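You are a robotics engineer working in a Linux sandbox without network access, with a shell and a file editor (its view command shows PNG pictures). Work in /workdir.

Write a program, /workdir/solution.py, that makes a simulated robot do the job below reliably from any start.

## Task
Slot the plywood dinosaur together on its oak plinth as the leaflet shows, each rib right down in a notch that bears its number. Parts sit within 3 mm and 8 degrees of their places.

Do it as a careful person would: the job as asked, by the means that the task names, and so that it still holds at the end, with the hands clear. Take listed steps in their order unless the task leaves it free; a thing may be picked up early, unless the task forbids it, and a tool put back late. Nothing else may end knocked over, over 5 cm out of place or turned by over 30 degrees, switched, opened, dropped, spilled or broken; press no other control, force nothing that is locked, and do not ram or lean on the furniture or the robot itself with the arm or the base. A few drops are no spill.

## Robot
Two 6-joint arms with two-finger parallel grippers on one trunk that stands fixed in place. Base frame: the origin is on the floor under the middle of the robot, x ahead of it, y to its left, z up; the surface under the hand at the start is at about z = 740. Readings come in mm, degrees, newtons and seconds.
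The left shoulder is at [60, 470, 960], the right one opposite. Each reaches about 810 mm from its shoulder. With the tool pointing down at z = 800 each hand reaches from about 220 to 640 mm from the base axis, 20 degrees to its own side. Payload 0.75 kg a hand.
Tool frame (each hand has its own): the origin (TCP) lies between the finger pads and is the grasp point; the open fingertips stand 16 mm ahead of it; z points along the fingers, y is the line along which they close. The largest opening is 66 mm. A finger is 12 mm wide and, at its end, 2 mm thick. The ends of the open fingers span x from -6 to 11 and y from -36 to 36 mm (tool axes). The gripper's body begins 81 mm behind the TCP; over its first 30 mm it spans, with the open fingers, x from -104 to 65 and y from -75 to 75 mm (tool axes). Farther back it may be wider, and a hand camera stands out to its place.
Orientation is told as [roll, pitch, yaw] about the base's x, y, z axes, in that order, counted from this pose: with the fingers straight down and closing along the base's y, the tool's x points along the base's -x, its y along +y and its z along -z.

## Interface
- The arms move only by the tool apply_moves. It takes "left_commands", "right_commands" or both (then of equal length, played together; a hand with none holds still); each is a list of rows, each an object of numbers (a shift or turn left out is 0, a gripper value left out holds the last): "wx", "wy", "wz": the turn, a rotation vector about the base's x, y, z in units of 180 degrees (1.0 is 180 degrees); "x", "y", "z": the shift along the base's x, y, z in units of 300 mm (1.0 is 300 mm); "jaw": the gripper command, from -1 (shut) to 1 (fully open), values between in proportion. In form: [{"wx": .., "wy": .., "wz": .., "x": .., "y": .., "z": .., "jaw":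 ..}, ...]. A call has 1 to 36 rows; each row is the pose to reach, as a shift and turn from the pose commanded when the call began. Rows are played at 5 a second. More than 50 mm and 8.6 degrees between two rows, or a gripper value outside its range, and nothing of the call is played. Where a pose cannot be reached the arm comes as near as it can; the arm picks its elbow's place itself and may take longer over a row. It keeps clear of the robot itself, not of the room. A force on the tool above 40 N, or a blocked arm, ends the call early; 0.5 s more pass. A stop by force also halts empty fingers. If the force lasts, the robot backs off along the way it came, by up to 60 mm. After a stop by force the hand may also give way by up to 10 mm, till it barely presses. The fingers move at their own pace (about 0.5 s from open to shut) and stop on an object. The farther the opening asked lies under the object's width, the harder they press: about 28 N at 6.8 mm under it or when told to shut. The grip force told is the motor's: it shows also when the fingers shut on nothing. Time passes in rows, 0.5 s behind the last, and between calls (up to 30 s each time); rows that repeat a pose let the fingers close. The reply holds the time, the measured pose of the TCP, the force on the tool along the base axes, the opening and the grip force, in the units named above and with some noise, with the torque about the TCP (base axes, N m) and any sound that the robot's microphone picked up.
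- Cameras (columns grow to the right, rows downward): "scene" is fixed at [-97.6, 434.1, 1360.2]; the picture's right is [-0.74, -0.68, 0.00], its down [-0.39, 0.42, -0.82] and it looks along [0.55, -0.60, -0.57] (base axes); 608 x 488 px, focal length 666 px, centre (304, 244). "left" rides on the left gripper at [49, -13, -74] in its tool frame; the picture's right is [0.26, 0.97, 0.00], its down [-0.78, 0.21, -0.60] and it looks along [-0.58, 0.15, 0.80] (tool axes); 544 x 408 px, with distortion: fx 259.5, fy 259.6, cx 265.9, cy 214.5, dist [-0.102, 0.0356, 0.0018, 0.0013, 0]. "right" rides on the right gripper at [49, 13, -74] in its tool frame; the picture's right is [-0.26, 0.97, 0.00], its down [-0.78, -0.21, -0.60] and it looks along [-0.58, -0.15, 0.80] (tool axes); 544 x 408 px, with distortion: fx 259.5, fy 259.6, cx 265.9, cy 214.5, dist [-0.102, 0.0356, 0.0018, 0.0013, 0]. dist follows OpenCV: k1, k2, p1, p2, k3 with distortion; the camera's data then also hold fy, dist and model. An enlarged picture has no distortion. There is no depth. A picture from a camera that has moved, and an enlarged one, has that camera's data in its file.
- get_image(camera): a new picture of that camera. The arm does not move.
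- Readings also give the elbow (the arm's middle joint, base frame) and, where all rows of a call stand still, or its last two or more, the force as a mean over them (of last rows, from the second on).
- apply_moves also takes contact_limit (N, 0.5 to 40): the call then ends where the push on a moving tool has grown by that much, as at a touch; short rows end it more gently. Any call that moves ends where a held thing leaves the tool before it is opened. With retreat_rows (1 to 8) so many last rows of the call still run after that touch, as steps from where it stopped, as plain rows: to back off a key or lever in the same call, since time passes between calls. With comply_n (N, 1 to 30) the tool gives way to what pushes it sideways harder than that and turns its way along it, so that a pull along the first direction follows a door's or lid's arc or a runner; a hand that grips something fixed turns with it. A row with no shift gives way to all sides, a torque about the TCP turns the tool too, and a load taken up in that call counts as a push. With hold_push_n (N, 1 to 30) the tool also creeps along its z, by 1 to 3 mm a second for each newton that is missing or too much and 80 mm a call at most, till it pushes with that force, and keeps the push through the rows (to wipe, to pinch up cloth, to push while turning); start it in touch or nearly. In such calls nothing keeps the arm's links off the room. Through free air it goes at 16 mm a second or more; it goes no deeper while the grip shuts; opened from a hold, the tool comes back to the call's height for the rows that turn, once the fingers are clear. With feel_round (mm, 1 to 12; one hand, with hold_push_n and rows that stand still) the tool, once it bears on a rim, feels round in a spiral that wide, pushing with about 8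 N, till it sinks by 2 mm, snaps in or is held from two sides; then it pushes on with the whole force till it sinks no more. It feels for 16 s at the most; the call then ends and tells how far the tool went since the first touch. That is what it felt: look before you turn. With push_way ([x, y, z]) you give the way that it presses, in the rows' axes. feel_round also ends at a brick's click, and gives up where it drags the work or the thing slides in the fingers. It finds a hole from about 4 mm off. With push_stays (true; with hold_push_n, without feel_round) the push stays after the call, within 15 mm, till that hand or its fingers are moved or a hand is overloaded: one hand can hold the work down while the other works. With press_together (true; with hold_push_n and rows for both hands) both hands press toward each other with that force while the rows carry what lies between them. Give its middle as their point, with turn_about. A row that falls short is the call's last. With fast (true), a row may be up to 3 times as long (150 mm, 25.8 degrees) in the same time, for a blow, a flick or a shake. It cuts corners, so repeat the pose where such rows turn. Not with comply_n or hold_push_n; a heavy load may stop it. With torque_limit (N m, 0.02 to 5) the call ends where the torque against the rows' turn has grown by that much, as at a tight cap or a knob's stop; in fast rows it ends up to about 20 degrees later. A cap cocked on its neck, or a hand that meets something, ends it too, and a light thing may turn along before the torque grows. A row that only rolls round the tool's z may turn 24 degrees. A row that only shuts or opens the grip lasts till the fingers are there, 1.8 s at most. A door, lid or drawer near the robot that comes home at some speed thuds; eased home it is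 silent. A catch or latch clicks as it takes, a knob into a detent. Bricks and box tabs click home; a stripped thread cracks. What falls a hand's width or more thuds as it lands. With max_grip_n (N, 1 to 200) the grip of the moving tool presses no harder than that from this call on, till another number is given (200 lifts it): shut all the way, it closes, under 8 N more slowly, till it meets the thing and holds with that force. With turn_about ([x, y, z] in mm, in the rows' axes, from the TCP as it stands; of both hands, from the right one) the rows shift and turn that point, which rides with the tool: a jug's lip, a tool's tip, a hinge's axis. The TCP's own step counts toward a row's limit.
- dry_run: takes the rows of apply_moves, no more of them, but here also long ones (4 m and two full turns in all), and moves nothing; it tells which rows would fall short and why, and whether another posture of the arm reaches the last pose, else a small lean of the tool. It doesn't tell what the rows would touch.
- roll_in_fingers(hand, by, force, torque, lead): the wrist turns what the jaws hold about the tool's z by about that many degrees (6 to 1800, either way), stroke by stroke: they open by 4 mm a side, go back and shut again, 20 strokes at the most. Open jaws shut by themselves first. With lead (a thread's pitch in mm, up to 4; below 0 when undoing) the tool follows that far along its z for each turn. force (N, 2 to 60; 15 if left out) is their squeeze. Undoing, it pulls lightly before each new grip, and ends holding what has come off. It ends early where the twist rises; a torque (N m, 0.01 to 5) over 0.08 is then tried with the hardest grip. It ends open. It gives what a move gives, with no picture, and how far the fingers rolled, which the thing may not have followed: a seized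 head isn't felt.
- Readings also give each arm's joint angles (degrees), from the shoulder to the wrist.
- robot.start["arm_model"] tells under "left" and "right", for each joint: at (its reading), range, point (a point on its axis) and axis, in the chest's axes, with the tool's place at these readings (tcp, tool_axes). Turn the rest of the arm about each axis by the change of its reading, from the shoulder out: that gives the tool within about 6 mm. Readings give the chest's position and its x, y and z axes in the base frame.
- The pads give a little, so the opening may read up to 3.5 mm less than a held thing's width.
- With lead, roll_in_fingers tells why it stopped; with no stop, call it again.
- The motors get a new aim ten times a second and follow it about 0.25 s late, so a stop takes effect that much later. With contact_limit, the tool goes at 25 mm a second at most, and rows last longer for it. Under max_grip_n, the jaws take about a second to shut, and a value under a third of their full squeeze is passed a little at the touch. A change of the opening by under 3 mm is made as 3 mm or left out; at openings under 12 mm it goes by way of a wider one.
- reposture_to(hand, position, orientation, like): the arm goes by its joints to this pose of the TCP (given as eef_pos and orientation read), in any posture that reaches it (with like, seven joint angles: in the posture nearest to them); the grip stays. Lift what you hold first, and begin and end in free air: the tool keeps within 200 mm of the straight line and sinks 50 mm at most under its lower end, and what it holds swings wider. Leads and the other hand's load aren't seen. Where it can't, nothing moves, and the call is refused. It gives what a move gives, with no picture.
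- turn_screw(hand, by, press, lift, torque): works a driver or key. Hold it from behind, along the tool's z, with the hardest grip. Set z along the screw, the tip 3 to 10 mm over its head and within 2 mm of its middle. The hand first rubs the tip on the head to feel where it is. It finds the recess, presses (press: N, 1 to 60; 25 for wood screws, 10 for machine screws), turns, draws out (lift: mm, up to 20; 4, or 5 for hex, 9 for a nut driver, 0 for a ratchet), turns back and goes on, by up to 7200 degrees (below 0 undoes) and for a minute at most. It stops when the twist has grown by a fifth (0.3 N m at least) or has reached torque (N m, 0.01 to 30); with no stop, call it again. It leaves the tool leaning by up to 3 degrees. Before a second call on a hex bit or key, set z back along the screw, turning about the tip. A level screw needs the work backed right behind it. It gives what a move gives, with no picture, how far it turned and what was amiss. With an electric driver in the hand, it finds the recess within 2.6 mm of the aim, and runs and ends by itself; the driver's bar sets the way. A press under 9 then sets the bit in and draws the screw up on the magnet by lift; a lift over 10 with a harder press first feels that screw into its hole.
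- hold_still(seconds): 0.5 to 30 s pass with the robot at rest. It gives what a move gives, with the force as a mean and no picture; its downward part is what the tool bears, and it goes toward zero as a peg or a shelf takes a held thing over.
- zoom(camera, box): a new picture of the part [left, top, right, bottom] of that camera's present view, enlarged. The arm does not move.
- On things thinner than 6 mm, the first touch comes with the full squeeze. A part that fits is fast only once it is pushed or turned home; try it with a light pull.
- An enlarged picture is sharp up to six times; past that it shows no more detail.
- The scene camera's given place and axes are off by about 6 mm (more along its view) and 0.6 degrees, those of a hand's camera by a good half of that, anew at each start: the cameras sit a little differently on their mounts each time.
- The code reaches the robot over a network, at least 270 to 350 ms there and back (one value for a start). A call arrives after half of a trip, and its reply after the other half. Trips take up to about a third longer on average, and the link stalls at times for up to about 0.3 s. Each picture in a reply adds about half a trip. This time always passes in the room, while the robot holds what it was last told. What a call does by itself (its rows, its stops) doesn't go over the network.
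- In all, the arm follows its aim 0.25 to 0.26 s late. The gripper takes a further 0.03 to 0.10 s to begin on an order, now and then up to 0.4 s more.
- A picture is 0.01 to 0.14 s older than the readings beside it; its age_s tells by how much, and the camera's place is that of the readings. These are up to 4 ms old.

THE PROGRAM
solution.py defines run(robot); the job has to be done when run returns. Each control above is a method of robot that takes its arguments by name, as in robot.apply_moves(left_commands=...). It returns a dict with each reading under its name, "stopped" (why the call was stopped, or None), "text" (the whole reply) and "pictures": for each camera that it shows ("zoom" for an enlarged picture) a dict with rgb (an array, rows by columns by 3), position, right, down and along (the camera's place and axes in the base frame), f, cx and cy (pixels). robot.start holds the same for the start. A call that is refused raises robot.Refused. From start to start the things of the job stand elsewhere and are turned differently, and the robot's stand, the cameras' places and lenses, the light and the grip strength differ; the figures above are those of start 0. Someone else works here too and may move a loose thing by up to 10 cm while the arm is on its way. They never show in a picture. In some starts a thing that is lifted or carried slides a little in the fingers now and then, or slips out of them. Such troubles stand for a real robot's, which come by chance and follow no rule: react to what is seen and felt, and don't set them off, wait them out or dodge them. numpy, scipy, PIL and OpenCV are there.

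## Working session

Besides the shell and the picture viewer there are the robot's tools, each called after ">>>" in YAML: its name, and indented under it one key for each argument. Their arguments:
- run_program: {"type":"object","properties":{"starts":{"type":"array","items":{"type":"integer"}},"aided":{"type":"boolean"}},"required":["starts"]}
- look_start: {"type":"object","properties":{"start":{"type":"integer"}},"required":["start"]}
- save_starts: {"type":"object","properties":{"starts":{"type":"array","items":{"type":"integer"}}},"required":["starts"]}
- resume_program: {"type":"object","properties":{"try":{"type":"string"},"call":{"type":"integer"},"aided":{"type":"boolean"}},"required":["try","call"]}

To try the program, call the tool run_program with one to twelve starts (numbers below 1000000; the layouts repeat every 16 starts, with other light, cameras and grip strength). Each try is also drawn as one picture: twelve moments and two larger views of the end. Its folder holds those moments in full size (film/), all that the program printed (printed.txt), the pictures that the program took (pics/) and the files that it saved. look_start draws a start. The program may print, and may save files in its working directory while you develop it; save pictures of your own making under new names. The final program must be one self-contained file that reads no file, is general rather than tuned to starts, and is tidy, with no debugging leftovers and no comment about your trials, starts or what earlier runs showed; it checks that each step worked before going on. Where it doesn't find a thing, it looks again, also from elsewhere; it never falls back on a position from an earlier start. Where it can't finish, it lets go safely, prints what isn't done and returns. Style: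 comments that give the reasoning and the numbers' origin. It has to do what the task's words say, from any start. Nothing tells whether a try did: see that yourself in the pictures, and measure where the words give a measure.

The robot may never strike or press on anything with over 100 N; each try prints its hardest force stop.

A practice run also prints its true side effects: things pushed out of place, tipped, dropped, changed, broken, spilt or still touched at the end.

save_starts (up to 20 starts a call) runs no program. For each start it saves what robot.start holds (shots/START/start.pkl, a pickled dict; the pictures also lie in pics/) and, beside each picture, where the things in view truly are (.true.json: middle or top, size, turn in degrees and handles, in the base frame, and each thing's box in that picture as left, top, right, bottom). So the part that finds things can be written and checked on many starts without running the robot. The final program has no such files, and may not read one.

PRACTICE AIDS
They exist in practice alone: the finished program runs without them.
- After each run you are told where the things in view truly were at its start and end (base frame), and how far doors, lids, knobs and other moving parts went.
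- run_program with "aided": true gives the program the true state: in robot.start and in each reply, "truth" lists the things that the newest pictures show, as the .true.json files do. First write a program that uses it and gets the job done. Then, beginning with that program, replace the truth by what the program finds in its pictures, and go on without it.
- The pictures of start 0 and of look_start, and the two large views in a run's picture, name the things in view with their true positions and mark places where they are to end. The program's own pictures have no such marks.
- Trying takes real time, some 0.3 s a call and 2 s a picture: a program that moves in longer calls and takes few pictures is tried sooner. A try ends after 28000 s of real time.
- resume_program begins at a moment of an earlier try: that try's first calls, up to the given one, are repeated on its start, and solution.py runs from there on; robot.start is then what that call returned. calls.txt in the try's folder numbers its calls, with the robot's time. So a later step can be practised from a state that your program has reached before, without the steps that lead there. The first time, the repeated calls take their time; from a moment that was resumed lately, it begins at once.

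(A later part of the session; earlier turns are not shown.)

View /tmp/ends.jpg

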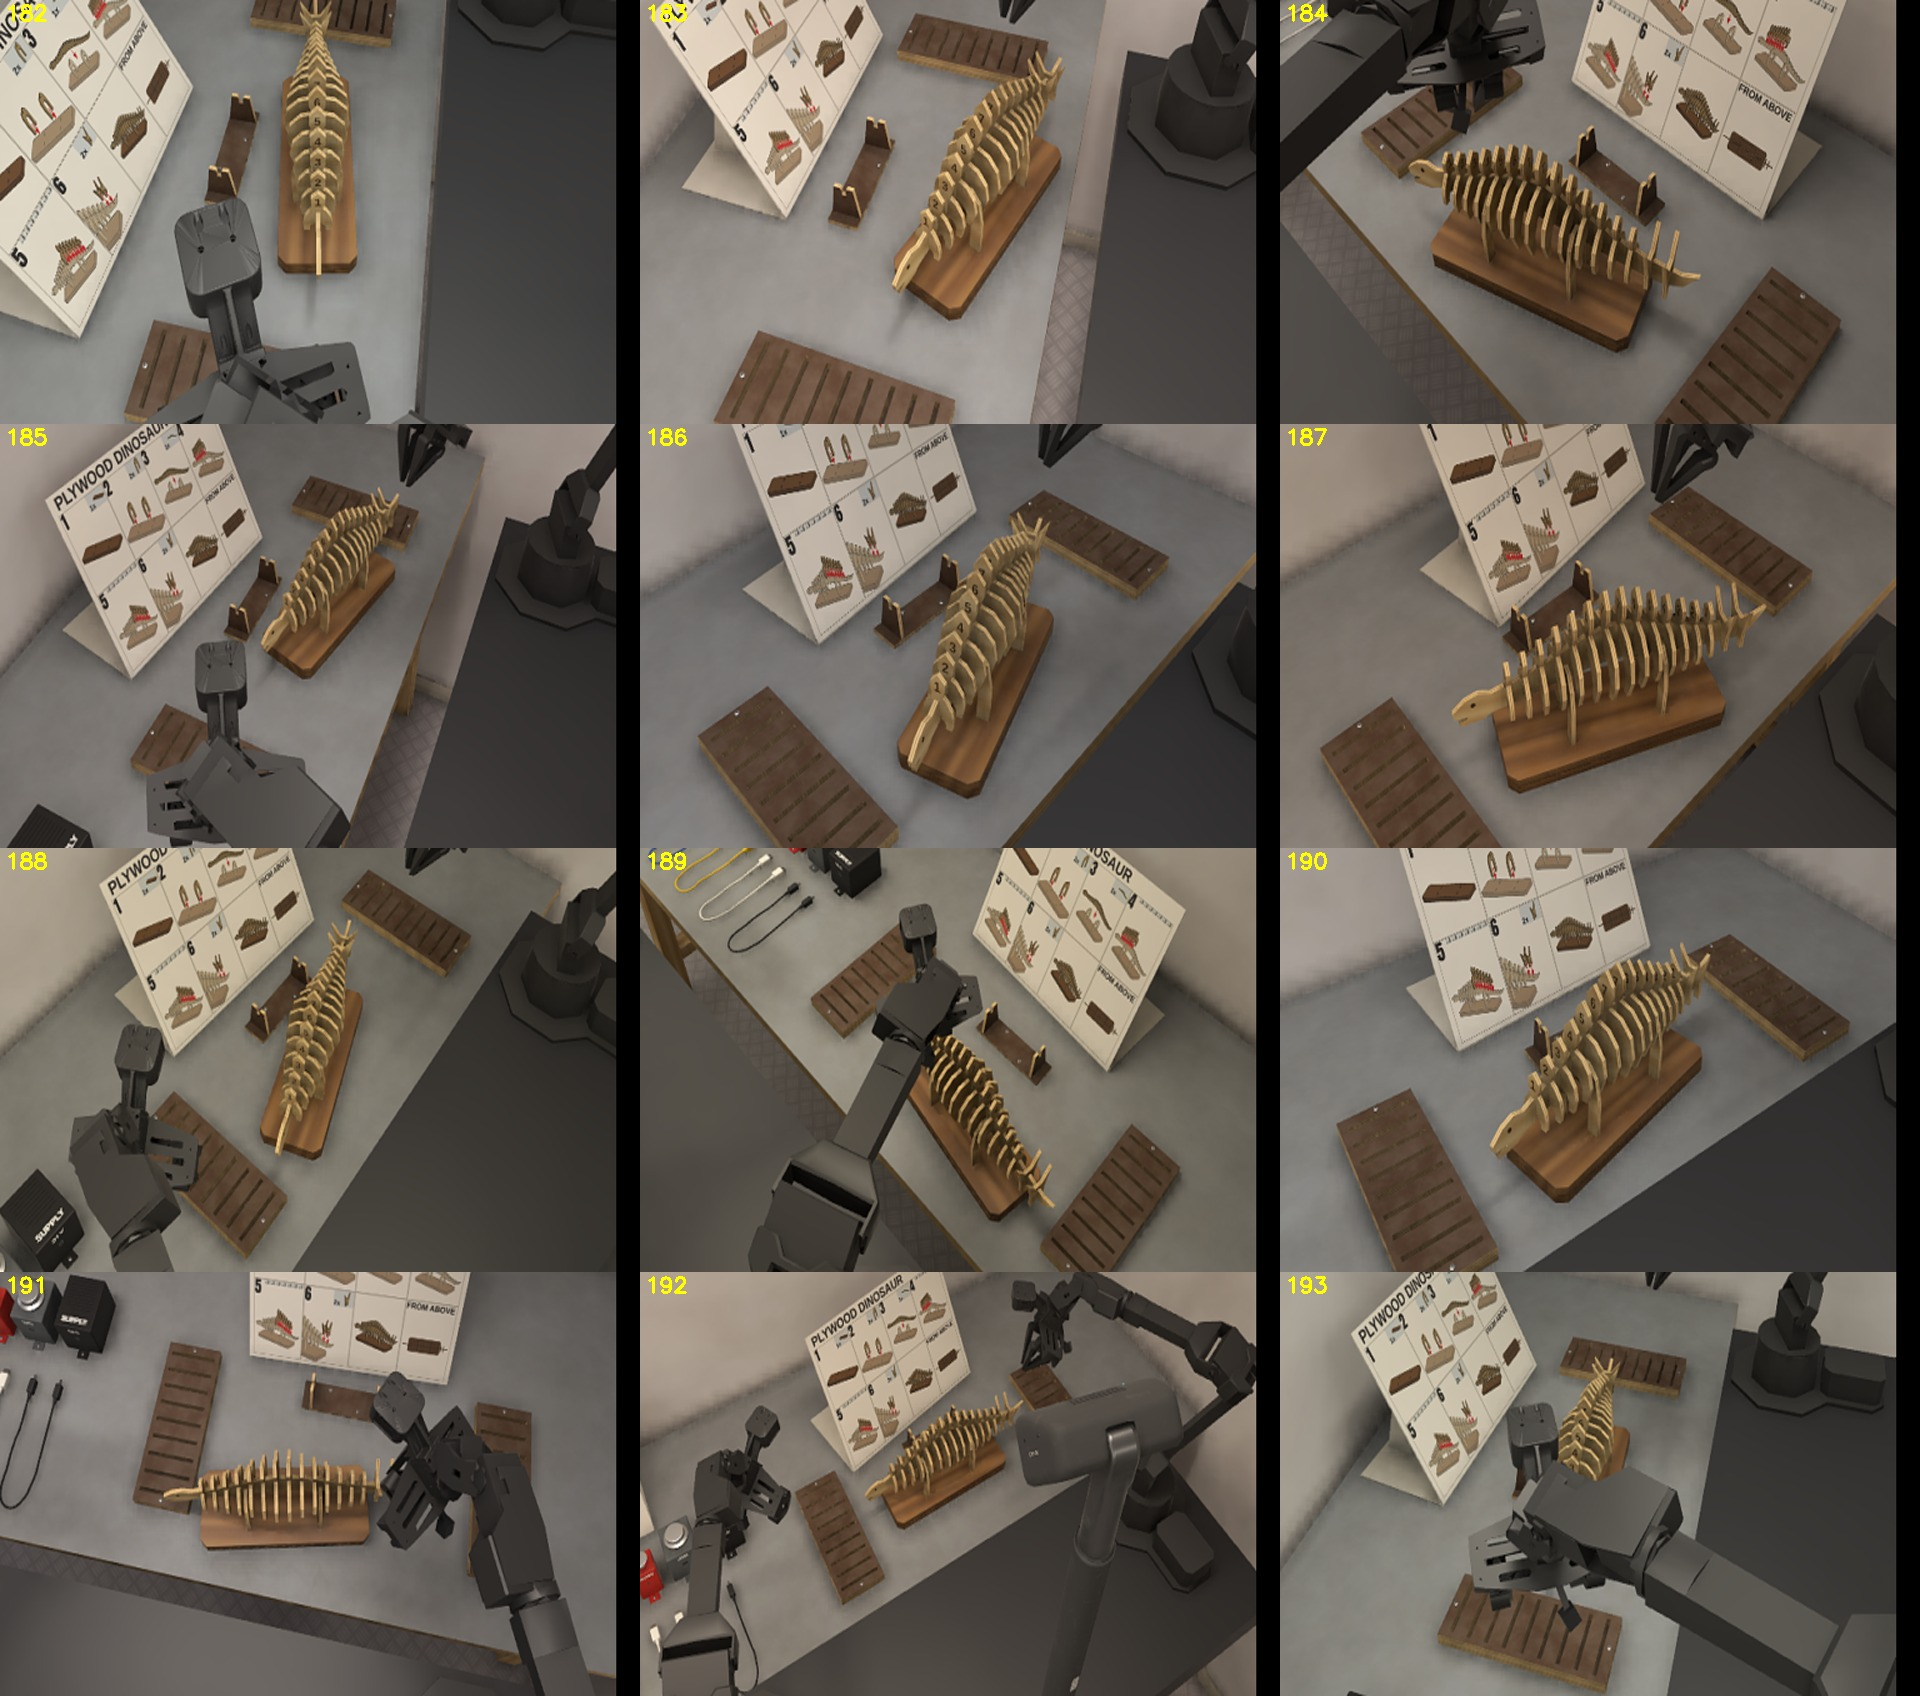

